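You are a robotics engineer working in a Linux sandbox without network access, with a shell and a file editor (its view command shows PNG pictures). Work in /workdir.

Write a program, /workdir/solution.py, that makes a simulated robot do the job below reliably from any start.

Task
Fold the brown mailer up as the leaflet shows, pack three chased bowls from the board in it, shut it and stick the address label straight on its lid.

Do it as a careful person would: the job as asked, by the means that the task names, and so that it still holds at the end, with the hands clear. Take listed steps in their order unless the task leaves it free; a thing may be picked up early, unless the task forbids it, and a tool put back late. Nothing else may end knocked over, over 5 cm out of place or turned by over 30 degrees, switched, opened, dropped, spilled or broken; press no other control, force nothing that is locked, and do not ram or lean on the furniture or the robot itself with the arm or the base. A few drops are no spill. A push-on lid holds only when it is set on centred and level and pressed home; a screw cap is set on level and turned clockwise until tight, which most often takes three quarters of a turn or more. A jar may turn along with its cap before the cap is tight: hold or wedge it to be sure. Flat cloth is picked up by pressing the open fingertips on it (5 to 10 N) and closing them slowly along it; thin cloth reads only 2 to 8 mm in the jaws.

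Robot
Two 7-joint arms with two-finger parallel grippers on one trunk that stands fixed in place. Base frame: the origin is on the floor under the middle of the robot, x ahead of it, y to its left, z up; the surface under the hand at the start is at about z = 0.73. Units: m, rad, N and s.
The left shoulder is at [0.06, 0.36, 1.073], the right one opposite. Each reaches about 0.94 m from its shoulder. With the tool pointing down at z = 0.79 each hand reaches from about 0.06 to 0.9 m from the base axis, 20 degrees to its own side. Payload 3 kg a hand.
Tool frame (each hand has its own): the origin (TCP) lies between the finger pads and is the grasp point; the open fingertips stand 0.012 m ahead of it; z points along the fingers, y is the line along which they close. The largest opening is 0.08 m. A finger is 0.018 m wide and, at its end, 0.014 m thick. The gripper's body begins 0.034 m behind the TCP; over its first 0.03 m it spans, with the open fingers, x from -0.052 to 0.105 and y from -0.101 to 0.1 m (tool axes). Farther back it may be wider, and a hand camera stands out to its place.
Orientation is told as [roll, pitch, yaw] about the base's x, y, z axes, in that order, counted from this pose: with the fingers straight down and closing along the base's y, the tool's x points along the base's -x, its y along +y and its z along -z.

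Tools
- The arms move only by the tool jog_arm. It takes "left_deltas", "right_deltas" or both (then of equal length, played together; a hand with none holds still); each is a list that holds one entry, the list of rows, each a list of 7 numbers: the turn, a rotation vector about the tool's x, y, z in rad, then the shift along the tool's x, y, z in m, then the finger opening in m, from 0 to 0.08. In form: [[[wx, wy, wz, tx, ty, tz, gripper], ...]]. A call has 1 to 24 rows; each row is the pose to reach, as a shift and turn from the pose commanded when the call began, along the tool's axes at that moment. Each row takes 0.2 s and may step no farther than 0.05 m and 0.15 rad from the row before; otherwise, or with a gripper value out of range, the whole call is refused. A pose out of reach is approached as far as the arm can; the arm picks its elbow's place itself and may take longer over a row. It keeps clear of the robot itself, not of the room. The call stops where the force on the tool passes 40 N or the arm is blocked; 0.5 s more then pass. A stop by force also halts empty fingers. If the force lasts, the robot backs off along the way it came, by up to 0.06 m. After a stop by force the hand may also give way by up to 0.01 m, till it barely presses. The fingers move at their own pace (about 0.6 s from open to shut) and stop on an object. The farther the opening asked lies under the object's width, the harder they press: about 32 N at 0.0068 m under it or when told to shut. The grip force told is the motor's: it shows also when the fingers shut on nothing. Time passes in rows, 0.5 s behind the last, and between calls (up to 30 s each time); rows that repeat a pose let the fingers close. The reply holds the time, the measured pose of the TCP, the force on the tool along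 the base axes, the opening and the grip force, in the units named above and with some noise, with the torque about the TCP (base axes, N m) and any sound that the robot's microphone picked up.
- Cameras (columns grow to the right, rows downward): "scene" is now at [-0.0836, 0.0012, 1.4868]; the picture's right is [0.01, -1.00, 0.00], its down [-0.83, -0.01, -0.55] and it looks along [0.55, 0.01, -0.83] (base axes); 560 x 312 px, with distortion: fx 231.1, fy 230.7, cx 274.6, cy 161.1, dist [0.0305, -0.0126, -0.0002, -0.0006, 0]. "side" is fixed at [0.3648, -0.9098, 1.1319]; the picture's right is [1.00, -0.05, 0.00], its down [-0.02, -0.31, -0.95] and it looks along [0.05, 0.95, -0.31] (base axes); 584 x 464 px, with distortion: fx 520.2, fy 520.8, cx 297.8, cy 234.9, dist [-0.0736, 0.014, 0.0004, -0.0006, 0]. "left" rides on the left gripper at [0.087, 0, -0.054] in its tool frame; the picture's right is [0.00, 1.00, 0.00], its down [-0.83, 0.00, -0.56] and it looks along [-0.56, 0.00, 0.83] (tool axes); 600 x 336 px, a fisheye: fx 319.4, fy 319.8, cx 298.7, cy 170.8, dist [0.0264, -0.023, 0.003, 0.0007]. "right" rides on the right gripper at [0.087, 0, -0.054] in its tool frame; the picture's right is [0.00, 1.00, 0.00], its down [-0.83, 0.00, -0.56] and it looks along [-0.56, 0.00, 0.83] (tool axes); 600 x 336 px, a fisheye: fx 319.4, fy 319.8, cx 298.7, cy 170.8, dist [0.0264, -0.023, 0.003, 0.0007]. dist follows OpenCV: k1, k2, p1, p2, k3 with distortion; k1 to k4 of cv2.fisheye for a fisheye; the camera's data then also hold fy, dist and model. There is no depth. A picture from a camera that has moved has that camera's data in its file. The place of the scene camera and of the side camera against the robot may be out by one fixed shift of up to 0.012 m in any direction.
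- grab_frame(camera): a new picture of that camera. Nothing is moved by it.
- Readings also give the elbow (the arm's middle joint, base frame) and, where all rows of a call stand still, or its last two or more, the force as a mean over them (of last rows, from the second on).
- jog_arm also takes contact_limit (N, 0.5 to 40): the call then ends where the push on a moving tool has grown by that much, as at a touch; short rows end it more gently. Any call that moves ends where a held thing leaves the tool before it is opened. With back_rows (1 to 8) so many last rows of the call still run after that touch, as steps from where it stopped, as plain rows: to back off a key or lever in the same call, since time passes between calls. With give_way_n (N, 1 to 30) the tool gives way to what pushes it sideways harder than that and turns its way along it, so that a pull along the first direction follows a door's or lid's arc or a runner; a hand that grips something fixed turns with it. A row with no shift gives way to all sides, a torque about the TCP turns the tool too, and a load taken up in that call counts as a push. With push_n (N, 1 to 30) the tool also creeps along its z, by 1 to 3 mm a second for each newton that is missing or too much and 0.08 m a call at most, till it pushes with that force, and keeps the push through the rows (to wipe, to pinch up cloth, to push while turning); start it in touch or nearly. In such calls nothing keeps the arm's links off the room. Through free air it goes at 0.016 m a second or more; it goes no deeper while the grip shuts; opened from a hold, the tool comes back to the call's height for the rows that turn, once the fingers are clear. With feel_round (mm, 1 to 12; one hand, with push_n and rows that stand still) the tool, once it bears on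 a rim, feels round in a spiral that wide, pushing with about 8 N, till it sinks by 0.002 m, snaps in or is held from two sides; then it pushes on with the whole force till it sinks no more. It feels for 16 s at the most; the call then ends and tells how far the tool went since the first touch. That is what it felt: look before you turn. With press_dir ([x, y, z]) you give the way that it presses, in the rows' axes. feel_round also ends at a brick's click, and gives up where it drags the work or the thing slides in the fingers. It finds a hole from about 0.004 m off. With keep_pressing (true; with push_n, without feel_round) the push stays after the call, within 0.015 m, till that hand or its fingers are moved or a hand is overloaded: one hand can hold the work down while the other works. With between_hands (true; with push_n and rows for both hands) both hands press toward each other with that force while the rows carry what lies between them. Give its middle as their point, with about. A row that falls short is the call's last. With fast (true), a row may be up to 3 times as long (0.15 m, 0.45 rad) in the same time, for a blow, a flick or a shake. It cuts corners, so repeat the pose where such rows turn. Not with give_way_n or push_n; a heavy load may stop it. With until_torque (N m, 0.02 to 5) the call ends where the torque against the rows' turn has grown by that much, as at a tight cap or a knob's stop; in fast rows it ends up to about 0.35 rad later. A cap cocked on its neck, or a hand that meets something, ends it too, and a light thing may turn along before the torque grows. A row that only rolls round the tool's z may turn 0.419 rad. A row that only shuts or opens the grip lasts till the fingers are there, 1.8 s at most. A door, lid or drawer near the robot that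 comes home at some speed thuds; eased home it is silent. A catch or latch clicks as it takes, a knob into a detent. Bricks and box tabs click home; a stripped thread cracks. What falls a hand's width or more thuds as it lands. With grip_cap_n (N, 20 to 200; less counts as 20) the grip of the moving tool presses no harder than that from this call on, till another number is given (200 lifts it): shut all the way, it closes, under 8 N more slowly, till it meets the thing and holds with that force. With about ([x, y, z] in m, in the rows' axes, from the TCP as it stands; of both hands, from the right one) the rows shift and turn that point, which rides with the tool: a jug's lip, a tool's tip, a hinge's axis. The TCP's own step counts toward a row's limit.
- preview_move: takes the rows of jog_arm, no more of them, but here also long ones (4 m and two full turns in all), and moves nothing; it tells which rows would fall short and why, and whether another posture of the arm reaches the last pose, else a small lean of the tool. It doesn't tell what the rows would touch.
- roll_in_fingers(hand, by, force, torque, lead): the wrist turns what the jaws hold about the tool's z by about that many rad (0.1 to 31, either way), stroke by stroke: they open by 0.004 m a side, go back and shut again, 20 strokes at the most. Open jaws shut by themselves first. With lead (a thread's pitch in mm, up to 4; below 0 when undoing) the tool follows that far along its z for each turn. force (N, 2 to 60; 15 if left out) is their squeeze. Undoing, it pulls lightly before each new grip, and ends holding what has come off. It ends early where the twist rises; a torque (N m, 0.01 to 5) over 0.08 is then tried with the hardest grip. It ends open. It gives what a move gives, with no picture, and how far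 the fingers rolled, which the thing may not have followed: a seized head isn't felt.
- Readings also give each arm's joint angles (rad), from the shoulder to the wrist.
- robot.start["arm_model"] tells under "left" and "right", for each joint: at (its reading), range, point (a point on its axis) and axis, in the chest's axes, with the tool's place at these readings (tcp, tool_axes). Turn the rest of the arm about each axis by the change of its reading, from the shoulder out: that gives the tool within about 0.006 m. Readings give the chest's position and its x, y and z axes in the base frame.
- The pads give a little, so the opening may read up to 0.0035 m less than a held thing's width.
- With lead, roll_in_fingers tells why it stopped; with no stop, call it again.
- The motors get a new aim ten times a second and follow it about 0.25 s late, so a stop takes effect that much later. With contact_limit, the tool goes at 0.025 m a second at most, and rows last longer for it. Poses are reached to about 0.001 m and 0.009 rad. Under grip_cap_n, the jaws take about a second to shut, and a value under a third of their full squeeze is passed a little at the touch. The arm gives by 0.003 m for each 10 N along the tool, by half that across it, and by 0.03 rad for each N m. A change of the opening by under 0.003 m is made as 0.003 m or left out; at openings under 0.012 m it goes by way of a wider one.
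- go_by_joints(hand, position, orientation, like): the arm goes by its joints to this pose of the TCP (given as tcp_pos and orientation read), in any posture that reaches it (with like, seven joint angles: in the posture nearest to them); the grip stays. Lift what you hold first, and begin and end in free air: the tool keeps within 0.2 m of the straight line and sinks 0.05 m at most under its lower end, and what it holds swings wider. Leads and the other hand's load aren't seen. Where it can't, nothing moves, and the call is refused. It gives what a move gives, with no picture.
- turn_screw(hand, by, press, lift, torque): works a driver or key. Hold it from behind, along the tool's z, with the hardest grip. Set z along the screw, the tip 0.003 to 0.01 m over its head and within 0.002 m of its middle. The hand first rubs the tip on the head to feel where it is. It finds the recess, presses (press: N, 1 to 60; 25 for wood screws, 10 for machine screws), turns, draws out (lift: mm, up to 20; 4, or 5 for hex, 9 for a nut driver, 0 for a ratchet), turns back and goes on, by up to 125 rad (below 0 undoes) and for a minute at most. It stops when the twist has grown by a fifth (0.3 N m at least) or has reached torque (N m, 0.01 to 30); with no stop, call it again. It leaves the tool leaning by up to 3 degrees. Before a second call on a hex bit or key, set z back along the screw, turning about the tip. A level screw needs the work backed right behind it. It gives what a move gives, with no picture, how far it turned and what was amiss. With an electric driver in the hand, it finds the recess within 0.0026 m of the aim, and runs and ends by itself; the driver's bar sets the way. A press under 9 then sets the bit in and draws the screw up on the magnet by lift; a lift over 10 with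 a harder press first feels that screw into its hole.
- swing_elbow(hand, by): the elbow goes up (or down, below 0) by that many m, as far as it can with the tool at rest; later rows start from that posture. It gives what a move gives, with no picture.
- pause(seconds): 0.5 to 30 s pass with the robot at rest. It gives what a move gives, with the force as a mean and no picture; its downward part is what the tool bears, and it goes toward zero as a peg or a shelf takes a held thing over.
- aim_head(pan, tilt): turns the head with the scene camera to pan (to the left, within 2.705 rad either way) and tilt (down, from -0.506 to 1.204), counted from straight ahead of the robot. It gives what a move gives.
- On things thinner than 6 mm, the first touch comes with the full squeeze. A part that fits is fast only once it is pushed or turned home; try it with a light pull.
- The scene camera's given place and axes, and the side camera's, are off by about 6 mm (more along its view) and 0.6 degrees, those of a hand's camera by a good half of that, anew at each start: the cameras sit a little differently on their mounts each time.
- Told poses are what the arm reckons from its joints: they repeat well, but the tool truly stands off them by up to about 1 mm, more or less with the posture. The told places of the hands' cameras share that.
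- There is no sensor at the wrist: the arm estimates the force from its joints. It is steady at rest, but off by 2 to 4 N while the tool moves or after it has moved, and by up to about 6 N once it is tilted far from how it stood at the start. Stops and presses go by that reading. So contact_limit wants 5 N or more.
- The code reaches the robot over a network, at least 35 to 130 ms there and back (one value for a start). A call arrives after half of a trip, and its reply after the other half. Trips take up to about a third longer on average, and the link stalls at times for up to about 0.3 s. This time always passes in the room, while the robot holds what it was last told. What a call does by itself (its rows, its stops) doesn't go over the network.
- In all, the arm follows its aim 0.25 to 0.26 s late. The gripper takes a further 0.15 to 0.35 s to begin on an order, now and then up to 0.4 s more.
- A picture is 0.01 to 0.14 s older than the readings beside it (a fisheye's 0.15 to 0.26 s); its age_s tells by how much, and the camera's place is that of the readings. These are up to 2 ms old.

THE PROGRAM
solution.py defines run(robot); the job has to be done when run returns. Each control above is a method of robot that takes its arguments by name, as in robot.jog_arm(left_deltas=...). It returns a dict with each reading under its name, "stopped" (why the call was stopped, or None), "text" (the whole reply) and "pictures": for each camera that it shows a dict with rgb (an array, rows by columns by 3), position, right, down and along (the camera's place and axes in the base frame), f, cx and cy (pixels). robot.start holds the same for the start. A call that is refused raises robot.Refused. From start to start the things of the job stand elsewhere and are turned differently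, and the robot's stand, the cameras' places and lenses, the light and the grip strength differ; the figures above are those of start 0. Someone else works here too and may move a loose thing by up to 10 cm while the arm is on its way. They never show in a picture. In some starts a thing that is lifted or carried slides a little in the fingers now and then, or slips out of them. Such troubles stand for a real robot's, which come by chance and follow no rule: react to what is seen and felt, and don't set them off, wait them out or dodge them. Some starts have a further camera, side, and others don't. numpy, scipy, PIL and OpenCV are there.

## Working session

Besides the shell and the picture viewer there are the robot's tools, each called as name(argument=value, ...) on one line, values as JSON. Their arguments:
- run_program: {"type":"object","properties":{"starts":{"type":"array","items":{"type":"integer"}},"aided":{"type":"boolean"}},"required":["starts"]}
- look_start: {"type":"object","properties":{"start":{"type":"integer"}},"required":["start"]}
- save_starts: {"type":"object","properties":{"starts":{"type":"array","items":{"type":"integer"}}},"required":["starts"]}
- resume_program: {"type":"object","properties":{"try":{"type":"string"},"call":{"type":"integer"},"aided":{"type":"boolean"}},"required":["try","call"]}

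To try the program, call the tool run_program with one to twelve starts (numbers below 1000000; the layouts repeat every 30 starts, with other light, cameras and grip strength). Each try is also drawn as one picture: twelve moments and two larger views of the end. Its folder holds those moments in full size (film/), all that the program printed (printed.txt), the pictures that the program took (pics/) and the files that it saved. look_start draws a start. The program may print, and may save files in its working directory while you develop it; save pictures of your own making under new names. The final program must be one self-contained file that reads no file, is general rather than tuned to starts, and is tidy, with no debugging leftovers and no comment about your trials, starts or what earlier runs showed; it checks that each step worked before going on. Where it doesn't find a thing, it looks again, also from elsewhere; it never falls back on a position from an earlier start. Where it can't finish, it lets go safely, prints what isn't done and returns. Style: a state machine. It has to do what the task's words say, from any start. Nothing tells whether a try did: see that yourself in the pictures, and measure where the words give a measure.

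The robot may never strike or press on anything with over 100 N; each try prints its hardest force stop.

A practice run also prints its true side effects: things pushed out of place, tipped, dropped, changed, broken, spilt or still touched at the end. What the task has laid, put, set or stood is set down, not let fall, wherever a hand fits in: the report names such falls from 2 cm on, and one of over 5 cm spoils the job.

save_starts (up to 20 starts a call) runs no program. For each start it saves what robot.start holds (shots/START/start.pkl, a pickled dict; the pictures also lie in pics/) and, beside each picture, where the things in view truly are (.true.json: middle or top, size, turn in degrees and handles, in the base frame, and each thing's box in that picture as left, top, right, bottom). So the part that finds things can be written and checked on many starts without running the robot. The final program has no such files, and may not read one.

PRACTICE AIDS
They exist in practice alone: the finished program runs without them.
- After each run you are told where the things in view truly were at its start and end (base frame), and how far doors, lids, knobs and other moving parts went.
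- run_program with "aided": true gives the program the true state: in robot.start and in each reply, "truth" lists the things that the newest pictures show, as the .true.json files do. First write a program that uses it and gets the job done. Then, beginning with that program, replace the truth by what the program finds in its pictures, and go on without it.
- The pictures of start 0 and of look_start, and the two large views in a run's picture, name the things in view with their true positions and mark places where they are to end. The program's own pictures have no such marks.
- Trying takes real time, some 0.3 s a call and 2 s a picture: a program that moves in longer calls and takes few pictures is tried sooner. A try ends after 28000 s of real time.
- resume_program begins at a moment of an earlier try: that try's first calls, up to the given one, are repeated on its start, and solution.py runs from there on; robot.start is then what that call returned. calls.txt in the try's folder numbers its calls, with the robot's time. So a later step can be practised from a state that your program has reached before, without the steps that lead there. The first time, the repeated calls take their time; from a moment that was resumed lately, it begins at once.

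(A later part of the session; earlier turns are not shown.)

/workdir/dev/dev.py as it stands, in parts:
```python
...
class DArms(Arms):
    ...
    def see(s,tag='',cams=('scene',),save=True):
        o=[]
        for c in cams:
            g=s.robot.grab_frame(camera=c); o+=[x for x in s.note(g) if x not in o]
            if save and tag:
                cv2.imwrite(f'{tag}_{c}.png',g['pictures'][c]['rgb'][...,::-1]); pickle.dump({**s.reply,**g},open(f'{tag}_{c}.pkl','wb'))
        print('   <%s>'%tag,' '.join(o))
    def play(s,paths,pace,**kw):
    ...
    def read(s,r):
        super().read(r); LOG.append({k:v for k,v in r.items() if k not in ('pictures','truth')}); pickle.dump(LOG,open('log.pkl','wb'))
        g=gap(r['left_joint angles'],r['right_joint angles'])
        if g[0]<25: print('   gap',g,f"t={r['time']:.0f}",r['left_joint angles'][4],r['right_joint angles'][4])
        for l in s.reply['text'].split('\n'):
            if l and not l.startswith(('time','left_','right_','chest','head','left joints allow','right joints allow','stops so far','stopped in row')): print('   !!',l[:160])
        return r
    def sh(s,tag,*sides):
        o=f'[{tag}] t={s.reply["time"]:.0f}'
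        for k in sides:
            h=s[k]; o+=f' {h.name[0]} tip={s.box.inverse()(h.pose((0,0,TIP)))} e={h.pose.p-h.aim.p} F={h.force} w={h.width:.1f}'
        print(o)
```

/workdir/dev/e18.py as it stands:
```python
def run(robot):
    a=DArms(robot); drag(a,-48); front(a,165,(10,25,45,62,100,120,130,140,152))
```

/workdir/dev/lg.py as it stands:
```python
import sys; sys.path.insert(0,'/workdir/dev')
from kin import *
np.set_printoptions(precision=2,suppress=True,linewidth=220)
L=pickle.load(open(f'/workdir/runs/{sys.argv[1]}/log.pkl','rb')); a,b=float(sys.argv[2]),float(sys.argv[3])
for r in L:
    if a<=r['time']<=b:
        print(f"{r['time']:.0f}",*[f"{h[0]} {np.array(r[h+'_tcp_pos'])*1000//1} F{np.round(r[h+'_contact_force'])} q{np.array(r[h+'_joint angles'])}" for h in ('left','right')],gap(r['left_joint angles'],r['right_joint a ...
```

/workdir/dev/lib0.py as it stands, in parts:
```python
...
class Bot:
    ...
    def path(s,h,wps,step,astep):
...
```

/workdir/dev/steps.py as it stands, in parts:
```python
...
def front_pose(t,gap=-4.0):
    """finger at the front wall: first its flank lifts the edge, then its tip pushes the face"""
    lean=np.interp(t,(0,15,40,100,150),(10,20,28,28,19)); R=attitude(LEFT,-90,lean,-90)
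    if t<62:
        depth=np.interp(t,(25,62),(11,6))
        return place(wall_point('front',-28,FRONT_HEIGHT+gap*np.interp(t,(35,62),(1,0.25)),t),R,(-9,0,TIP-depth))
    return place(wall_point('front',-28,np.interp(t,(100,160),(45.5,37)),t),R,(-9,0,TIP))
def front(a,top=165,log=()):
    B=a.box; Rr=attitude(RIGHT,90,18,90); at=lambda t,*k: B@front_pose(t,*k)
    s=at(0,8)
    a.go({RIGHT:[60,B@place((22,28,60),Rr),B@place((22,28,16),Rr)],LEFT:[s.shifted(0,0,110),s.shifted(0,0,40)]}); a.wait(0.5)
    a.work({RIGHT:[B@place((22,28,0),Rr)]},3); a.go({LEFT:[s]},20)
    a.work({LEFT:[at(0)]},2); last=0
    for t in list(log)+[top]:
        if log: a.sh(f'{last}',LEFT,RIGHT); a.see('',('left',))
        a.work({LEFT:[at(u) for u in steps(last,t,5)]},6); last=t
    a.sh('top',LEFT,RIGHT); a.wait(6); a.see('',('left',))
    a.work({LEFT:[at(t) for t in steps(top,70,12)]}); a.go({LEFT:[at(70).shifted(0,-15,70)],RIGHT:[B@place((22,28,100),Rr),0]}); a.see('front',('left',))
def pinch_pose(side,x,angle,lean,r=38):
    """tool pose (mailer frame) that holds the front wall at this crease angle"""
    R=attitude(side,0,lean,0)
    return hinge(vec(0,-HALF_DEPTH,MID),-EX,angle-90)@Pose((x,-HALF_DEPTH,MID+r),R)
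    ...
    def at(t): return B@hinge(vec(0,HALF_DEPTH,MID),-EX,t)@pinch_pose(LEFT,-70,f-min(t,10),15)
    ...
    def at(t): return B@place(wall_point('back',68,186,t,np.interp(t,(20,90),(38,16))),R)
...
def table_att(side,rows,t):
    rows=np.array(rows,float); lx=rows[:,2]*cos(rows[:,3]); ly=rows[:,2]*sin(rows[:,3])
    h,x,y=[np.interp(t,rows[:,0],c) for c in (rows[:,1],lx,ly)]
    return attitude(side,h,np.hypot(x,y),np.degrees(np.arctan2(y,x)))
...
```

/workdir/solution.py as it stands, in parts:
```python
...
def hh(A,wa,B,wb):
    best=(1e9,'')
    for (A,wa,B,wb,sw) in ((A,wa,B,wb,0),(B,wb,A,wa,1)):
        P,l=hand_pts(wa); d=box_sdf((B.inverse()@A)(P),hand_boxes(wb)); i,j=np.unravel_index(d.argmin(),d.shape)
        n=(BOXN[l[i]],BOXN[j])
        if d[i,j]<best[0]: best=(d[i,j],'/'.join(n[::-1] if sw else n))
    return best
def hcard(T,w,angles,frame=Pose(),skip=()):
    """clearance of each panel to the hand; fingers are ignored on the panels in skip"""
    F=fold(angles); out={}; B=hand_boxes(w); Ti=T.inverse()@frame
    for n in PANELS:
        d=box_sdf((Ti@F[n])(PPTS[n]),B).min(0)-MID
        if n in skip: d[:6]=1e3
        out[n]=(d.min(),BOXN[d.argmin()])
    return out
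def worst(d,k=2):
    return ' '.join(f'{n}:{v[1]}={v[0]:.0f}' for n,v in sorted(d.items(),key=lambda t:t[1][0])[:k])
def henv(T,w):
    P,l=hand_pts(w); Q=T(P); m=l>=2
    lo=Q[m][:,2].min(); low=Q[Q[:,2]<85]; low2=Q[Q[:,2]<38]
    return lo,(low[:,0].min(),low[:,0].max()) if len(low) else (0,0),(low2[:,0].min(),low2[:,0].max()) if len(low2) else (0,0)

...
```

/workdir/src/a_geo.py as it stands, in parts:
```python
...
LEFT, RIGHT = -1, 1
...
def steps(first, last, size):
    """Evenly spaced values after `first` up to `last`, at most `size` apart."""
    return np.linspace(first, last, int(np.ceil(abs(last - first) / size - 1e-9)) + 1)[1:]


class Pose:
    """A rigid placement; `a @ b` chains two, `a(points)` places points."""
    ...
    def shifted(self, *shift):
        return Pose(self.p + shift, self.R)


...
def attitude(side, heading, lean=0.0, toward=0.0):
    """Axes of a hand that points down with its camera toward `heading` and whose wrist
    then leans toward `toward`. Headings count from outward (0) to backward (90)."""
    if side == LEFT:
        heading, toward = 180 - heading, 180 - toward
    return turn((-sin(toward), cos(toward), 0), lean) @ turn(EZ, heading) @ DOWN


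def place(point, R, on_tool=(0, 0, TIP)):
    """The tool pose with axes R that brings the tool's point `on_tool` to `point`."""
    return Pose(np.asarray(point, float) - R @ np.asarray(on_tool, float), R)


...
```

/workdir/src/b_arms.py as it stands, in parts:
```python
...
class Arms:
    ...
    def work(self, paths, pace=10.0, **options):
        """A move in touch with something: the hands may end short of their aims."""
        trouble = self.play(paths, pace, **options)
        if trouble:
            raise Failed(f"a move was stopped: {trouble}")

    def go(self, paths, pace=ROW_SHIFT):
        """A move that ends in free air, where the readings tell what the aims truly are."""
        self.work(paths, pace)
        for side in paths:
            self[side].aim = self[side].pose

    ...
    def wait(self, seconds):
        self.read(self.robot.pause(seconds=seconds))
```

run_program(starts=[49], aided=true)

```text
start 49: the program ran to its end; ended at 41 s after 35 calls; force stops 0; side effects: none; picture: runs/050_start49/film.png
truly, at the start (base frame, m): brown mailer middle [0.546, 0.001, 0.731], turned -90.0 degrees; chased bowl middle [0.619, 0.35, 0.751], turned -71.0 degrees; brown mailer inside top [0.55, 0.001, 0.733], turned -90.0 degrees; chased bowl middle [0.529, 0.318, 0.751], turned -71.0 degrees; chased bowl middle [0.709, 0.381, 0.751], turned -71.0 degrees; address label middle [0.528, -0.323, 0.805], turned -92.0 degrees; brown mailer right front ear middle [0.462, -0.125, 0.731], turned to -0.0 degrees (shut 90.0, open 0.0); brown mailer front wall middle [0.461, 0.001, 0.731], turned to 0.0 degrees (shut 90.0, open 0.0); brown mailer right outer wall middle [0.546, -0.129, 0.731], turned to -0.0 degrees (shut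 90.0, open 0.0); brown mailer left inner wall middle [0.546, 0.19, 0.731], turned to 0.0 degrees (shut 90.0, open 0.0); brown mailer right wall top middle [0.546, -0.159, 0.731], turned to 0.0 degrees (shut 90.0, open 0.0); brown mailer left front ear middle [0.462, 0.127, 0.731], turned to -0.0 degrees (shut 90.0, open 0.0); brown mailer right inner wall middle [0.546, -0.188, 0.731], turned to 0.0 degrees (shut 90.0, open 0.0); brown mailer left wall top middle [0.546, 0.161, 0.731], turned to 0.0 degrees (shut 90.0, open 0.0); board middle [0.619, 0.35, 0.735], turned -71.0 degrees; brown mailer right back ear middle [0.631, -0.125, 0.731], turned to 0.0 degrees (shut 90.0, open 0.0)
truly, at the end (base frame, m): brown mailer middle [0.513, 0.002, 0.731], turned -92.0 degrees; chased bowl middle [0.619, 0.35, 0.751], turned -71.0 degrees; brown mailer inside top [0.517, 0.002, 0.733], turned -92.0 degrees; chased bowl middle [0.529, 0.318, 0.751], turned -71.0 degrees; chased bowl middle [0.709, 0.381, 0.751], turned -71.0 degrees; address label middle [0.528, -0.323, 0.805], turned -92.0 degrees; brown mailer front wall middle [0.453, 0.004, 0.758], turned to 87.3 degrees (shut 90.0, open 0.0); brown mailer back wall middle [0.599, 0.0, 0.732], turned to 0.0 degrees (shut 90.0, open 0.0); brown mailer left front ear middle [0.449, 0.129, 0.756], turned to -16.9 degrees (shut 90.0, open 0.0); brown mailer right outer wall middle [0.509, -0.128, 0.732], turned to 0.2 degrees (shut 90.0, open 0.0); brown mailer right front ear middle [0.442, -0.12, 0.756], turned to -16.9 degrees (shut 90.0, open 0.0); brown mailer right back ear middle [0.594, -0.126, 0.732], turned to 0.0 degrees (shut 90.0, open 0.0); brown mailer right wall top middle [0.508, -0.158, 0.732], turned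 to -0.0 degrees (shut 90.0, open 0.0); brown mailer lid middle [0.683, -0.003, 0.732], turned to -0.0 degrees (shut 90.0, open 0.0); brown mailer left outer wall middle [0.517, 0.132, 0.732], turned to 0.2 degrees (shut 90.0, open 0.0); brown mailer left back ear middle [0.601, 0.125, 0.732], turned to 0.1 degrees (shut 90.0, open 0.0)
truly, parts that move: brown mailer right front ear turns from 90 (shut) to 0 (open) degrees: -0 at the start, -37.8 to -0 on the way, -16.9 at the end; brown mailer front wall turns from 90 (shut) to 0 (open) degrees: 0 at the start, 0 to 149.1 on the way, 87.3 at the end; brown mailer right outer wall turns from 90 (shut) to 0 (open) degrees: -0 at the start, -0 to 1.1 on the way, 0.2 at the end; brown mailer left inner wall turns from 90 (shut) to 0 (open) degrees: 0 at the start, 0 to 0 on the way, 0 at the end; brown mailer right wall top turns from 90 (shut) to 0 (open) degrees: 0 at the start, 0 to 0 on the way, -0 at the end; brown mailer left front ear turns from 90 (shut) to 0 (open) degrees: -0 at the start, -37.8 to -0 on the way, -16.9 at the end; brown mailer right inner wall turns from 90 (shut) to 0 (open) degrees: 0 at the start, 0 to 0 on the way, 0 at the end; brown mailer left wall top turns from 90 (shut) to 0 (open) degrees: 0 at the start, 0 to 0 on the way, -0 at the end
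   <> M=-2,505,2,y0,t0
[0] t=17 l tip=[ -28.6 -115.5  -12.6] e=[-0.6 -1.  -0.2] F=[ 0.3 -4.6 -0.9] w=0.0 r tip=[21.  30.3  6.1] e=[-1.   2.3  6.1] F=[-0.4 -0.9 11.9] w=60.1
   <> M=-2,508,1,y0,t0
[10] t=18 l tip=[ -28.9 -116.4   -5.7] e=[-0.9 -0.9 -1. ] F=[-1.1 -4.3 -1.7] w=0.0 r tip=[20.9 27.8  6.1] e=[-1.1  2.8  6.1] F=[-0.9  0.  11.3] w=60.1
   <> M=-3,508,2,y-1,t0 FW=6
[25] t=19 l tip=[ -26.2 -113.3    6.6] e=[-1.2 -2.2 -0.3] F=[-3.3 -9.2 -2.7] w=0.0 r tip=[22.9 30.8  6.9] e=[0.4 5.3 7. ] F=[ 1.3  6.4 10.4] w=60.2
   <> M=-1,511,4,y0,t2 FW=9 BW=2 LOW=0
[45] t=20 l tip=[ -29.7 -108.5   24.1] e=[-0.7 -3.3  0.2] F=[ -3.9 -13.4  -1.2] w=0.0 r tip=[21.7 28.9  8. ] e=[0.7 6.8 8.1] F=[ 3.5  8.1 13.2] w=60.2
   <> M=-1,514,7,y0,t5 FW=21 BW=5 ROW=1 LOW=1
[62] t=22 l tip=[-29.5 -98.9  37.2] e=[-0.5 -0.3  0.4] F=[-2.1 -5.4 -1.3] w=0.0 r tip=[21.5 26.1  7.2] e=[0.5 7.  7.3] F=[ 3.2  8.  12. ] w=60.2
   <> M=-1,513,5,y0,t3 FW=46 BW=3 ROW=1 LOW=1
[100] t=24 l tip=[-29.2 -68.7  42.6] e=[-0.2 -0.2  0.3] F=[-0.3 -4.1 -1.1] w=0.0 r tip=[20.7 24.8  6.3] e=[-0.3  4.7  6.4] F=[2.9 5.9 9.9] w=60.2
   <> M=-2,514,1,y-2,t0 FW=88 ROW=1 LOW=1
[120] t=25 l tip=[-25.3 -57.4  36.2] e=[ 0.7 -0.3  0.8] F=[-0.3 -4.   0.9] w=0.0 r tip=[20.9 24.4  6.1] e=[-0.3  4.6  6.2] F=[ 2.4  4.6 11.5] w=60.2
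   <> M=-2,514,1,y-2,t0 FW=107 ROW=1 LOW=1
[130] t=26 l tip=[-26.8 -52.   31.6] e=[-0.5 -0.1  1. ] F=[-0.9 -5.   0.6] w=0.0 r tip=[20.9 24.4  6.1] e=[-0.3  4.6  6.2] F=[ 2.1  4.9 11.1] w=60.2
   <> M=-2,514,1,y-2,t0 FW=118 ROW=1 LOW=1
   gap (22, 'l7', 'fork') t=27 -0.754 -0.347
[140] t=27 l tip=[-26.2 -47.1  28. ] e=[0.2 0.7 2.9] F=[-1.1 -2.2  5.7] w=0.0 r tip=[20.9 24.4  6.1] e=[-0.3  4.6  6.2] F=[ 2.3  4.6 11.6] w=60.2
   <> M=-2,514,1,y-2,t0 FW=128 ROW=0 LOW=0
   gap (14, 'l6b', 'fork') t=29 -0.73 -0.347
[152] t=29 l tip=[-26.3 -42.8  23.4] e=[0.2 1.7 5.6] F=[-1.6 -2.1 12.9] w=0.0 r tip=[20.9 24.4  6.1] e=[-0.3  4.6  6.2] F=[ 2.5  4.7 11.6] w=60.2
   <> M=-2,514,1,y-2,t0 FW=138 LFE=-6 RFE=-6
   gap (13, 'l6b', 'fork') t=30 -0.73 -0.347
[top] t=30 l tip=[-26.5 -40.   19.9] e=[ 0.1  2.  10.2] F=[-5.7 -1.9 22.6] w=0.0 r tip=[20.9 24.3  6.1] e=[-0.3  4.5  6.2] F=[ 1.3  5.6 10.2] w=60.2
   gap (12, 'l6b', 'fork') t=36 -0.728 -0.347
   <> M=-2,514,1,y-2,t0 FW=149 LFE=-38 RFE=-38
   <front> M=-2,513,1,y-2,t0 FW=87 LFE=-17 RFE=-17
```

```bash
cd /workdir; python3 - <<'E'
s=open('dev/steps.py').read()
i=s.index('def front(a'); j=s.index('def pinch_pose')
s=s[:i]+'''def front(a,top=163,log=()):
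    B=a.box; Rr=attitude(RIGHT,90,16,90); at=lambda t,*k: B@front_pose(t,*k); H=lambda z: B@place((32,-4,z),Rr)
    s=at(0,8)
    a.go({RIGHT:[60,H(60),H(16)],LEFT:[s.shifted(0,0,110),s.shifted(0,0,40)]}); a.wait(0.5)
    a.work({RIGHT:[H(-2)]},3); a.go({LEFT:[s]},20)
    a.work({LEFT:[at(0)]},2); last=0
    for t in list(log)+[138]:
        if log: a.sh(f'{last}',LEFT,RIGHT); a.see('',('left',))
        a.work({LEFT:[at(u) for u in steps(last,t,5)]},6); last=t
    a.sh('138',LEFT,RIGHT); a.go({RIGHT:[H(12),H(30).shifted(20,25,0),H(90).shifted(70,50,0)]},20); a.see('',('left',))
    a.work({LEFT:[at(u) for u in steps(last,top,5)]},4)
    a.sh('top',LEFT); a.wait(6); a.see('',('left',))
    a.go({LEFT:[at(145),at(145).shifted(0,-5,20),at(145).shifted(0,-15,50),at(145).shifted(0,-15,110)]},12); a.see('front',('left',))
'''+s[j:]
open('dev/steps.py','w').write(s)
E
sed -i 's/front(a,165,(10,25,45,62,100,120,130,140,152))/front(a,163,(10,25,45,62,100,120))/' dev/e18.py; dev/mk steps.py e18.py
```

```text
(no output)
```

run_program(starts=[49], aided=true)

```text
start 49: the program crashed; ended at 27 s after 24 calls; force stops 0; side effects: parcel is still touched; parcel front is still touched; picture: runs/051_start49/film.png
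truly, at the start (base frame, m): brown mailer middle [0.546, 0.001, 0.731], turned -90.0 degrees; chased bowl middle [0.619, 0.35, 0.751], turned -71.0 degrees; brown mailer inside top [0.55, 0.001, 0.733], turned -90.0 degrees; chased bowl middle [0.529, 0.318, 0.751], turned -71.0 degrees; chased bowl middle [0.709, 0.381, 0.751], turned -71.0 degrees; address label middle [0.528, -0.323, 0.805], turned -92.0 degrees; brown mailer right front ear middle [0.462, -0.125, 0.731], turned to -0.0 degrees (shut 90.0, open 0.0); brown mailer front wall middle [0.461, 0.001, 0.731], turned to 0.0 degrees (shut 90.0, open 0.0); brown mailer right outer wall middle [0.546, -0.129, 0.731], turned to -0.0 degrees (shut 90.0, open 0.0); brown mailer left inner wall middle [0.546, 0.19, 0.731], turned to 0.0 degrees (shut 90.0, open 0.0); brown mailer right wall top middle [0.546, -0.159, 0.731], turned to 0.0 degrees (shut 90.0, open 0.0); brown mailer left front ear middle [0.462, 0.127, 0.731], turned to -0.0 degrees (shut 90.0, open 0.0); brown mailer right inner wall middle [0.546, -0.188, 0.731], turned to 0.0 degrees (shut 90.0, open 0.0); brown mailer left wall top middle [0.546, 0.161, 0.731], turned to 0.0 degrees (shut 90.0, open 0.0); board middle [0.619, 0.35, 0.735], turned -71.0 degrees; brown mailer right back ear middle [0.631, -0.125, 0.731], turned to 0.0 degrees (shut 90.0, open 0.0)
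truly, at the end (base frame, m): brown mailer middle [0.513, 0.0, 0.731], turned -90.0 degrees; chased bowl middle [0.619, 0.35, 0.751], turned -71.0 degrees; brown mailer inside top [0.517, 0.0, 0.733], turned -90.0 degrees; chased bowl middle [0.529, 0.318, 0.751], turned -71.0 degrees; chased bowl middle [0.709, 0.381, 0.751], turned -71.0 degrees; address label middle [0.528, -0.323, 0.805], turned -92.0 degrees; brown mailer front wall middle [0.463, 0.0, 0.756], turned to 111.7 degrees (shut 90.0, open 0.0); brown mailer back wall middle [0.598, 0.0, 0.731], turned to -0.0 degrees (shut 90.0, open 0.0); brown mailer right outer wall middle [0.512, -0.13, 0.732], turned to 0.0 degrees (shut 90.0, open 0.0); brown mailer left front ear middle [0.463, 0.126, 0.755], turned to 0.0 degrees (shut 90.0, open 0.0); brown mailer right front ear middle [0.463, -0.125, 0.755], turned to 0.0 degrees (shut 90.0, open 0.0); brown mailer left outer wall middle [0.513, 0.13, 0.732], turned to 0.0 degrees (shut 90.0, open 0.0); brown mailer right back ear middle [0.597, -0.126, 0.732], turned to 0.0 degrees (shut 90.0, open 0.0); brown mailer right wall top middle [0.512, -0.16, 0.732], turned to -0.0 degrees (shut 90.0, open 0.0); brown mailer left wall top middle [0.513, 0.16, 0.732], turned to 0.0 degrees (shut 90.0, open 0.0); brown mailer right inner wall middle [0.512, -0.189, 0.732], turned to -0.0 degrees (shut 90.0, open 0.0)
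truly, parts that move: brown mailer right front ear turns from 90 (shut) to 0 (open) degrees: -0 at the start, -0 to -0 on the way, 0 at the end; brown mailer front wall turns from 90 (shut) to 0 (open) degrees: 0 at the start, 0 to 111.7 on the way, 111.7 at the end; brown mailer right outer wall turns from 90 (shut) to 0 (open) degrees: -0 at the start, -0 to -0 on the way, 0 at the end; brown mailer left inner wall turns from 90 (shut) to 0 (open) degrees: 0 at the start, 0 to 0 on the way, 0 at the end; brown mailer right wall top turns from 90 (shut) to 0 (open) degrees: 0 at the start, 0 to 0 on the way, -0 at the end; brown mailer left front ear turns from 90 (shut) to 0 (open) degrees: -0 at the start, -0 to -0 on the way, 0 at the end; brown mailer right inner wall turns from 90 (shut) to 0 (open) degrees: 0 at the start, 0 to 0 on the way, -0 at the end; brown mailer left wall top turns from 90 (shut) to 0 (open) degrees: 0 at the start, 0 to 0 on the way, 0 at the end
   <> M=-1,505,2,y0,t0
[0] t=17 l tip=[ -28.  -115.6  -12.9] e=[-0.1 -1.1 -0.5] F=[-0.  -5.   0.2] w=0.0 r tip=[31.8 -1.   5.6] e=[-0.2  2.9  7.7] F=[ 0.2 -3.1 18.5] w=60.1
   <> M=-2,508,1,y0,t0
[10] t=18 l tip=[ -27.4 -116.5   -5.2] e=[-0.5 -1.  -0.5] F=[-1.5 -3.6 -1.5] w=0.0 r tip=[32.7 -3.   5.8] e=[-0.3  3.9  7.9] F=[-0.4 -0.6 17.1] w=60.1
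   <> M=-2,509,1,y0,t0 FW=6
[25] t=19 l tip=[ -27.5 -112.5    6.2] e=[-0.6 -1.  -0.7] F=[-3.2 -5.5 -4.4] w=0.0 r tip=[33.9 -1.9  5.7] e=[0.9 6.  7.8] F=[ 2.   5.1 12.9] w=60.1
   <> M=0,512,1,y0,t0 FW=16
[45] t=20 l tip=[ -29.2 -106.    23.6] e=[-0.3  0.2 -0.4] F=[-1.9 -5.1 -3.8] w=0.0 r tip=[31.8 -4.7  5.6] e=[0.8 6.2 7.7] F=[ 2.6  4.4 15.4] w=60.1
   <> M=0,513,1,y0,t0 FW=38
[62] t=22 l tip=[-28.8 -97.1  35.9] e=[ 0.1  0.5 -0.8] F=[ 0.6 -1.7 -4.1] w=0.0 r tip=[31.8 -5.7  5.6] e=[0.8 6.2 7.7] F=[ 3.   3.9 15.7] w=60.1
   <> M=0,513,1,y0,t0 FW=54
[100] t=24 l tip=[-29.  -68.7  41.9] e=[-0.1 -0.1 -0.4] F=[-0.  -3.7 -0.2] w=0.0 r tip=[31.8 -5.7  5.6] e=[0.8 6.2 7.7] F=[ 2.8  4.2 15. ] w=60.1
   <> M=0,513,1,y0,t0 FW=90
   gap (14, 'l7', 'fork') t=26 -0.789 -0.368
[120] t=26 l tip=[-28.8 -56.3  36.1] e=[ 0.1 -1.1  0.7] F=[ 0.4 -4.   0.8] w=0.0 r tip=[31.8 -5.7  5.6] e=[0.8 6.2 7.7] F=[ 3.2  3.8 16.2] w=60.1
   <> M=0,513,1,y0,t0 FW=109
   ?? hand-hand 1 body/block row 3/4
   gap (12, 'l7', 'fork') t=26 -0.789 -0.368
   !! left hand out of reach, approached as far as the arm can: row 2 (row 2: the arm would meet the other arm; short by 0.005 m and 0.017 rad)
Traceback (most recent call last):
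  File "solution.py", line 678, in run
    a=DArms(robot); drag(a,-48); front(a,163,(10,25,45,62,100,120))
                                 ~~~~~^^^^^^^^^^^^^^^^^^^^^^^^^^^^^
  File "solution.py", line 456, in front
    a.work({LEFT:[at(u) for u in steps(last,t,5)]},6); last=t
    ~~~~~~^^^^^^^^^^^^^^^^^^^^^^^^^^^^^^^^^^^^^^^^^^^
  File "solution.py", line 278, in work
    raise Failed(f"a move was stopped: {trouble}")
<run_path>.Failed: a move was stopped: out of reach
```

```bash
cd /workdir; cat dev/fake.py dev/k2.py; python3 dev/lg.py 051_start49 0 40 | cut -c1-220
```

```text
"""dry run: fake.py [try] -> runs solution.py against a kinematic stand-in, from the last pickled picture of that try"""
import sys,pickle,runpy,numpy as np,os,glob
from scipy.spatial.transform import Rotation as Rot
D=np.diag([-1.,1,-1])
class Fake:
    class Refused(Exception): pass
    def __init__(s,start):
        s.start=start; s.st={k:v for k,v in start.items() if k!='truth'}; s.st['text']=''; s.st['stopped']=None; s.first=True; s.n=0
    def jog_arm(s,**kw):
        s.n+=1
        for h in('left','right'):
            if h+'_deltas' in kw:
                rows=np.array(kw[h+'_deltas'][0]); assert len(rows)<=24
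                prev=np.zeros(7)
                for r in rows:
                    assert np.linalg.norm(r[3:6]-prev[3:6])<=0.05,'shift'; assert (Rot.from_rotvec(prev[:3]).inv()*Rot.from_rotvec(r[:3])).magnitude()<=0.15,'turn'; assert 0<=r[6]<=0.08; prev=r
                R=Rot.from_euler('xyz',s.st[h+'_orientation']).as_matrix()@D
                s.st[h+'_tcp_pos']=list(np.array(s.st[h+'_tcp_pos'])+R@r[3:6]); s.st[h+'_orientation']=list(Rot.from_matrix(R@Rot.from_rotvec(r[:3]).as_matrix()@D).as_euler('xyz')); s.st[h+'_gripper_width']=r[6]
        s.st['time']+=0.5+0.2*len(rows); return dict(s.st)
    def pause(s,seconds): s.st['time']+=seconds; return dict(s.st)
    def aim_head(s,**k): return dict(s.st)
    def grab_frame(s,camera):
        r=dict(s.st); r['pictures']={camera:next(iter(s.start['pictures'].values()))}; return r
f=sys.argv[1]
start={**pickle.load(open('/workdir/shots/19/start.pkl','rb')),**pickle.load(open(f,'rb'))}
os.makedirs('/tmp/fake',exist_ok=True); os.chdir('/tmp/fake')
runpy.run_path('/workdir/solution.py')['run'](Fake(start))
from kin import *
exec(open('/workdir/src/a_geo.py').read()); exec(open('/workdir/src/b_arms.py').read())
np.set_printoptions(precision=2,suppress=True,linewidth=200)
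def jac(h,q):
    P,A,t,R=fk(h,q); return np.vstack([np.cross(A,t-P).T,A.T*0.3]),t,R
def ik(h,q,T):
    B=TABLE@T; q=np.array(q,float)
    for _ in range(60):
        J,t,R=jac(h,q); e=np.r_[B.p/1000-t,0.3*Rot.from_matrix(B.R@R.T).as_rotvec()]
        if np.linalg.norm(e)<1e-5: break
        d=J.T@np.linalg.solve(J@J.T+1e-5*np.eye(6),e); q+=d*min(1,0.2/np.abs(d).max())
    return q
def pose(h,q):
    _,_,t,R=fk(h,q); return TO_TABLE@Pose(t*1000,R)
def null(h,q):
    return np.linalg.svd(jac(h,q)[0])[2][-1]
def family(h,q,n=40,st=0.1):
    T=pose(h,q); out=[np.array(q)]
    for sg in (1,-1):
        x=np.array(q); v=null(h,x)*sg
        for _ in range(n):
            w=null(h,x); v=w*np.sign(w@v); x=ik(h,x+st*v,T); out=out+[x] if sg>0 else [x]+out
    return out
if __name__=='__main__':
    ql=[0.201, 0.581, 0.442, 2.363, 0.613, -0.148, -0.175]; qr=[0.218, 0.483, 0.401, 2.41, 0.944, 0.201, -1.932]
    for q in family('right',qr,30)[::5]: print('R',q,fk('right',q)[0][3],gap(ql,q))
    for q in family('left',ql,30)[::5]: print('L',q,fk('left',q)[0][3],gap(q,qr))
3 l [429. 299. 972.] F[ 2. -0. -0.] q[ 0.06 -0.38  0.11  2.75  0.06  0.77  0.12] r [586.   0. 754.] F[ 0. -0.  0.] q[ 0.45  0.77  0.15  1.82 -0.2   0.57 -0.84] (211, 'fork', 'fork')
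5 l [429. 299. 972.] F[ 2. -0. -0.] q[ 0.06 -0.38  0.11  2.75  0.06  0.77  0.12] r [586.   1. 745.] F[-6. -3. 12.] q[ 0.45  0.79  0.15  1.81 -0.2   0.55 -0.84] (215, 'fork', 'fork')
7 l [429. 299. 972.] F[2. 0. 0.] q[ 0.06 -0.38  0.11  2.75  0.06  0.77  0.12] r [542.   1. 745.] F[ 3. -1. 14.] q[ 0.49  0.72  0.14  1.97 -0.22  0.46 -0.78] (209, 'fork', 'fork')
7 l [430. 300. 971.] F[1. 0. 0.] q[ 0.06 -0.38  0.11  2.75  0.06  0.77  0.12] r [537.   1. 769.] F[-0. -0. -1.] q[ 0.5   0.65  0.14  2.   -0.18  0.5  -0.81] (199, 'fork', 'fork')
11 l [376.  28. 768.] F[ 0. -0. -0.] q[ 0.48  0.44  0.21  2.46 -1.07  0.23  1.72] r [503. -31. 758.] F[-0. -0.  0.] q[ 0.04  0.76  0.56  1.98 -0.35  0.77 -2.34] (35, 'l6b', 'fork')
12 l [376.  29. 768.] F[ 0. -0. -1.] q[ 0.48  0.44  0.21  2.46 -1.07  0.23  1.71] r [504. -31. 757.] F[-0.  0. -0.] q[ 0.04  0.76  0.56  1.98 -0.35  0.77 -2.34] (34, 'l6b', 'fork')
14 l [376.  29. 768.] F[ 0. -0. -1.] q[ 0.48  0.44  0.21  2.46 -1.07  0.23  1.71] r [505. -31. 746.] F[-9. -2. 22.] q[ 0.05  0.79  0.55  1.97 -0.36  0.76 -2.33] (33, 'l7', 'fork')
15 l [376.  29. 729.] F[ 1. -1.  0.] q[ 0.58  0.56  0.1   2.39 -1.23  0.17  1.87] r [505. -31. 746.] F[-9. -1. 22.] q[ 0.05  0.79  0.55  1.97 -0.36  0.75 -2.33] (39, 'l7', 'fork')
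17 l [387.  29. 728.] F[-5.  0.  0.] q[ 0.56  0.57  0.1   2.37 -1.21  0.17  1.84] r [507. -31. 746.] F[-3. -0. 18.] q[ 0.05  0.79  0.55  1.96 -0.36  0.75 -2.33] (32, 'l7', 'fork')
18 l [388.  29. 736.] F[-4.  2. -2.] q[ 0.99  0.56 -0.3   2.37 -1.35  0.03  2.1 ] r [508. -31. 747.] F[-1.  0. 17.] q[ 0.05  0.79  0.55  1.96 -0.36  0.75 -2.33] (53, 'l7', 'fork')
19 l [391.  29. 747.] F[-6.  3. -4.] q[ 1.56  0.72 -0.81  2.43 -1.13 -0.2   2.09] r [510. -32. 747.] F[ 5. -2. 13.] q[ 0.05  0.79  0.54  1.96 -0.37  0.75 -2.34] (68, 'l6b', 'fork')
20 l [400.  29. 763.] F[-5.  2. -4.] q[ 1.74  0.78 -0.95  2.49 -0.92 -0.25  1.97] r [510. -32. 746.] F[ 4. -3. 15.] q[ 0.05  0.79  0.54  1.96 -0.37  0.75 -2.34] (67, 'l7', 'fork')
22 l [410.  28. 776.] F[-2. -1. -4.] q[ 1.69  0.71 -0.94  2.48 -0.95 -0.2   1.94] r [510. -32. 746.] F[ 4. -3. 16.] q[ 0.05  0.79  0.54  1.96 -0.37  0.75 -2.34] (54, 'l7', 'fork')
24 l [438.  29. 782.] F[-4.  0. -0.] q[ 1.58  0.67 -0.86  2.46 -0.76 -0.17  1.69] r [510. -32. 746.] F[ 4. -3. 15.] q[ 0.05  0.79  0.54  1.96 -0.37  0.75 -2.34] (30, 'l7', 'fork')
26 l [451.  28. 776.] F[-4. -0.  1.] q[ 1.36  0.61 -0.69  2.41 -0.79 -0.1   1.62] r [510. -32. 746.] F[ 4. -3. 16.] q[ 0.05  0.79  0.54  1.96 -0.37  0.75 -2.34] (14, 'l7', 'fork')
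26 l [453.  28. 775.] F[-4.  0.  1.] q[ 1.33  0.6  -0.66  2.41 -0.79 -0.09  1.61] r [510. -32. 746.] F[ 4. -2. 15.] q[ 0.05  0.79  0.54  1.96 -0.37  0.75 -2.34] (12, 'l7', 'fork')
```

```bash
cd /workdir; python3 - <<'E'
s=open('dev/steps.py').read()
s=s.replace("lean=np.interp(t,(0,15,40,100,150),(10,20,28,28,19)); R=attitude(LEFT,-90,lean,-90)","R=table_att(LEFT,[(0,-90,10,-90),(15,-90,19,-90),(40,-90,26,-80),(80,-90,28,-62),(125,-90,26,-58),(150,-90,19,-85)],t)")
s=s.replace("Rr=attitude(RIGHT,90,16,90); at=lambda t,*k: B@front_pose(t,*k); H=lambda z: B@place((32,-4,z),Rr)","Rr=attitude(RIGHT,60,14,60); at=lambda t,*k: B@front_pose(t,*k); H=lambda z: B@place((42,0,z),Rr)")
s=s.replace("for t in list(log)+[138]:","for t in list(log)+[132]:").replace("RIGHT:[60,H(60),H(16)]","RIGHT:[50,H(60),H(16)]")
open('dev/steps.py','w').write(s)
E
dev/mk steps.py e15.py; cat > dev/t1.py <<'E'
import sys; sys.path.insert(0,'/workdir')
from solution import *
P=place((42,0,5),attitude(RIGHT,60,14,60))
for t in (0,40,80,110,125,132,150,163):
    ang={'front':t,'left front ear':-40*(t>150),'right front ear':-40*(t>150)}
    d=hh(front_pose(t),0,P,50)
    print('  ',t,f'{d[0]:.0f}',d[1],worst(hcard(P,50,ang,skip=('base',)),3),'|',worst(hcard(front_pose(t),0,ang,skip=('front',)),2),henv(front_pose(t),0)[0])
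E
python3 dev/t1.py
```

```text
   0 53 block/block right outer:tip=22 right back ear:cam=27 back:cam=27 | front:body=31 left front ear:body=31 6.426968006213672
   40 59 block/block right outer:tip=22 right back ear:cam=27 back:cam=27 | left front ear:body=26 front:body=26 19.152158596939145
   80 48 body/block right front ear:body=9 front:body=20 right outer:tip=22 | left front ear:body=17 front:body=22 39.67284967945804
   110 24 body/block right front ear:body=-0 front:body=1 right outer:tip=22 | left front ear:body=17 front:body=23 40.79771047995239
   125 13 body/block front:fin2=3 right front ear:body=3 right outer:tip=22 | left front ear:body=17 front:body=23 35.955140584107745
   132 6 body/block front:fin2=-3 right front ear:body=6 right outer:tip=22 | base:tip=21 left front ear:body=23 35.69310257017598
   150 -6 body/block front:fin=-5 right front ear:fin2=7 right outer:tip=22 | base:tip=13 left front ear:body=41 33.32217317424516
   163 -6 body/block front:tip=-7 right front ear:body=1 right outer:tip=22 | base:tip=5 left front ear:body=12 25.06701194392098
```

```bash
cd /workdir; sed -i 's/Rr=attitude(RIGHT,60,14,60)/Rr=attitude(RIGHT,90,17,80)/; s/H=lambda z: B@place((42,0,z),Rr)/H=lambda z: B@place((40,4,z),Rr)/' dev/steps.py; sed -i 's/P=place((42,0,5),attitude(RIGHT,60,14,60))/P=place((40,4,5),attitude(RIGHT,90,17,80))/' dev/t1.py; sed -i 's/attitude(RIGHT,90,17,80)/attitude(RIGHT,90,17,90)/' dev/steps.py dev/t1.py; dev/mk steps.py e15.py; python3 dev/t1.py
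```

```text
   0 56 block/block lid:cam=21 right outer:tip=23 back:cam=23 | front:body=31 left front ear:body=31 6.426968006213672
   40 62 block/block lid:cam=21 right outer:tip=23 back:cam=23 | left front ear:body=26 front:body=26 19.152158596939145
   80 53 block/body2 lid:cam=21 right outer:tip=23 back:cam=23 | left front ear:body=17 front:body=22 39.67284967945804
   110 28 block/body2 front:block=16 lid:cam=21 right outer:tip=23 | left front ear:body=17 front:body=23 40.79771047995239
   125 16 block/body2 front:block=18 lid:cam=21 right outer:tip=23 | left front ear:body=17 front:body=23 35.955140584107745
   132 12 block/body2 front:block=20 lid:cam=21 right outer:tip=23 | base:tip=21 left front ear:body=23 35.69310257017598
   150 1 body/block front:tip=13 lid:cam=21 right front ear:fin=21 | base:tip=13 left front ear:body=41 33.32217317424516
   163 -2 body/block front:tip=5 lid:cam=21 right front ear:tip=21 | base:tip=5 left front ear:body=12 25.06701194392098
```

run_program(starts=[49], aided=true)

```text
start 49: the program crashed; ended at 24 s after 13 calls; force stops 1, the hardest at 40 N; side effects: parcel is still touched; parcel front is still touched; picture: runs/052_start49/film.png
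truly, at the start (base frame, m): brown mailer middle [0.546, 0.001, 0.731], turned -90.0 degrees; chased bowl middle [0.619, 0.35, 0.751], turned -71.0 degrees; brown mailer inside top [0.55, 0.001, 0.733], turned -90.0 degrees; chased bowl middle [0.529, 0.318, 0.751], turned -71.0 degrees; chased bowl middle [0.709, 0.381, 0.751], turned -71.0 degrees; address label middle [0.528, -0.323, 0.805], turned -92.0 degrees; brown mailer right front ear middle [0.462, -0.125, 0.731], turned to -0.0 degrees (shut 90.0, open 0.0); brown mailer front wall middle [0.461, 0.001, 0.731], turned to 0.0 degrees (shut 90.0, open 0.0); brown mailer right outer wall middle [0.546, -0.129, 0.731], turned to -0.0 degrees (shut 90.0, open 0.0); brown mailer left inner wall middle [0.546, 0.19, 0.731], turned to 0.0 degrees (shut 90.0, open 0.0); brown mailer right wall top middle [0.546, -0.159, 0.731], turned to 0.0 degrees (shut 90.0, open 0.0); brown mailer left front ear middle [0.462, 0.127, 0.731], turned to -0.0 degrees (shut 90.0, open 0.0); brown mailer right inner wall middle [0.546, -0.188, 0.731], turned to 0.0 degrees (shut 90.0, open 0.0); brown mailer left wall top middle [0.546, 0.161, 0.731], turned to 0.0 degrees (shut 90.0, open 0.0); board middle [0.619, 0.35, 0.735], turned -71.0 degrees; brown mailer right back ear middle [0.631, -0.125, 0.731], turned to 0.0 degrees (shut 90.0, open 0.0)
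truly, at the end (base frame, m): brown mailer middle [0.52, 0.0, 0.731], turned -92.0 degrees; chased bowl middle [0.619, 0.35, 0.751], turned -71.0 degrees; brown mailer inside top [0.524, 0.0, 0.733], turned -92.0 degrees; chased bowl middle [0.529, 0.318, 0.751], turned -71.0 degrees; chased bowl middle [0.709, 0.381, 0.751], turned -71.0 degrees; address label middle [0.528, -0.323, 0.805], turned -92.0 degrees; brown mailer front wall middle [0.471, 0.001, 0.756], turned to 112.0 degrees (shut 90.0, open 0.0); brown mailer right outer wall middle [0.516, -0.13, 0.732], turned to 0.0 degrees (shut 90.0, open 0.0); brown mailer back wall middle [0.606, -0.002, 0.732], turned to 0.0 degrees (shut 90.0, open 0.0); brown mailer right front ear middle [0.467, -0.124, 0.755], turned to 0.0 degrees (shut 90.0, open 0.0); brown mailer left front ear middle [0.474, 0.127, 0.755], turned to 0.0 degrees (shut 90.0, open 0.0); brown mailer right wall top middle [0.515, -0.16, 0.732], turned to 0.0 degrees (shut 90.0, open 0.0); brown mailer right back ear middle [0.601, -0.128, 0.732], turned to 0.0 degrees (shut 90.0, open 0.0); brown mailer left outer wall middle [0.524, 0.13, 0.732], turned to 0.0 degrees (shut 90.0, open 0.0); brown mailer right inner wall middle [0.515, -0.189, 0.732], turned to 0.0 degrees (shut 90.0, open 0.0); brown mailer left wall top middle [0.525, 0.16, 0.732], turned to -0.0 degrees (shut 90.0, open 0.0)
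truly, parts that move: brown mailer right front ear turns from 90 (shut) to 0 (open) degrees: -0 at the start, -0 to -0 on the way, 0 at the end; brown mailer front wall turns from 90 (shut) to 0 (open) degrees: 0 at the start, 0 to 124.7 on the way, 112 at the end; brown mailer right outer wall turns from 90 (shut) to 0 (open) degrees: -0 at the start, -0 to -0 on the way, 0 at the end; brown mailer left inner wall turns from 90 (shut) to 0 (open) degrees: 0 at the start, 0 to 0 on the way, 0 at the end; brown mailer right wall top turns from 90 (shut) to 0 (open) degrees: 0 at the start, 0 to 0 on the way, 0 at the end; brown mailer left front ear turns from 90 (shut) to 0 (open) degrees: -0 at the start, -0 to -0 on the way, 0 at the end; brown mailer right inner wall turns from 90 (shut) to 0 (open) degrees: 0 at the start, 0 to 0 on the way, 0 at the end; brown mailer left wall top turns from 90 (shut) to 0 (open) degrees: 0 at the start, 0 to 0 on the way, -0 at the end
   <> M=-1,505,2,y0,t0
[138] t=24 l tip=[-26.6 -40.6  31.5] e=[1.1 0.5 1.8] F=[-0.  -3.8  3.4] w=0.0 r tip=[39.6  9.4  5.7] e=[-0.4  5.3  7.7] F=[ 0.5  4.1 16.1] w=50.4
Traceback (most recent call last):
  File "solution.py", line 680, in run
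    drag(a,-48); front(a,165); planw(a); back1(a); back2(a); a.ang['back']=86
                 ~~~~~^^^^^^^
  File "solution.py", line 457, in front
    a.sh('138',LEFT,RIGHT); a.go({RIGHT:[H(12),H(30).shifted(20,25,0),H(90).shifted(70,50,0)]},20); a.see('',('left',))
                            ~~~~^^^^^^^^^^^^^^^^^^^^^^^^^^^^^^^^^^^^^^^^^^^^^^^^^^^^^^^^^^^^^^^^^^
  File "solution.py", line 282, in go
    self.work(paths, pace)
    ~~~~~~~~~^^^^^^^^^^^^^
  File "solution.py", line 278, in work
    raise Failed(f"a move was stopped: {trouble}")
<run_path>.Failed: a move was stopped: stopped in row 2 (right hand): the force on the tool passed its limit at 40 N (the readings are from after the stop); the commanded pose is now the measured one
```

```bash
cd /workdir; cut -c1-170 runs/052*/printed.txt | grep -v '^   q' | head -70
```

```text
   <> M=-1,505,2,y0,t0
[138] t=24 l tip=[-26.6 -40.6  31.5] e=[1.1 0.5 1.8] F=[-0.  -3.8  3.4] w=0.0 r tip=[39.6  9.4  5.7] e=[-0.4  5.3  7.7] F=[ 0.5  4.1 16.1] w=50.4
Traceback (most recent call last):
  File "solution.py", line 680, in run
    drag(a,-48); front(a,165); planw(a); back1(a); back2(a); a.ang['back']=86
                 ~~~~~^^^^^^^
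  File "solution.py", line 457, in front
    a.sh('138',LEFT,RIGHT); a.go({RIGHT:[H(12),H(30).shifted(20,25,0),H(90).shifted(70,50,0)]},20); a.see('',('left',))
                            ~~~~^^^^^^^^^^^^^^^^^^^^^^^^^^^^^^^^^^^^^^^^^^^^^^^^^^^^^^^^^^^^^^^^^^
  File "solution.py", line 282, in go
    self.work(paths, pace)
    ~~~~~~~~~^^^^^^^^^^^^^
  File "solution.py", line 278, in work
    raise Failed(f"a move was stopped: {trouble}")
<run_path>.Failed: a move was stopped: stopped in row 2 (right hand): the force on the tool passed its limit at 40 N (the readings are from after the stop); the commanded
```

```bash
cd /workdir; cat runs/052_start49/calls.txt | tail -4; python3 - <<'E'
import pickle
L=pickle.load(open(f'/workdir/runs/052_start49/log.pkl','rb'))
for x in L[-2:]:
    print(x['time'],[x[k] for k in ('left_tcp_pos','left_contact_force','right_tcp_pos','right_orientation','right_contact_force')])
E
cat > dev/e19.py <<'E'
def run(robot):
    a=DArms(robot); a.box=Pose((-1,505,0)); B=a.box; Rr=attitude(RIGHT,90,17,90); H=lambda z: B@place((40,4,z),Rr)
    a[RIGHT].aim=H(-2); a[RIGHT].opening=50; a[LEFT].aim=B@front_pose(132); a[LEFT].opening=0
    for z in (2,6,9,12,16,20):
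        print(a.play({RIGHT:[H(z)]},20)); a.sh(f'{z}',LEFT,RIGHT); a.see('',('left',))
    for k in (0.3,0.6,1):
        print(a.play({RIGHT:[H(12+18*k).shifted(20*k,25*k,0)]},20)); a.sh(f'{k}',LEFT,RIGHT)
E
dev/mk steps.py e19.py
```

```text
10 16.6 s jog_arm
11 22.3 s jog_arm
12 23.5 s jog_arm
13 24.3 s jog_arm
23.5 [[0.4602, 0.0297, 0.7722], [-3.8, 0.0, 3.4], [0.5177, -0.0386, 0.7469], [-0.002, -0.286, 3.136], [4.1, -0.5, 16.1]]
24.3 [[0.4613, 0.0293, 0.7748], [-0.3, -0.4, 0.2], [0.5174, -0.0388, 0.7472], [0.0, -0.288, 3.137], [-0.4, 0.4, -0.9]]
```

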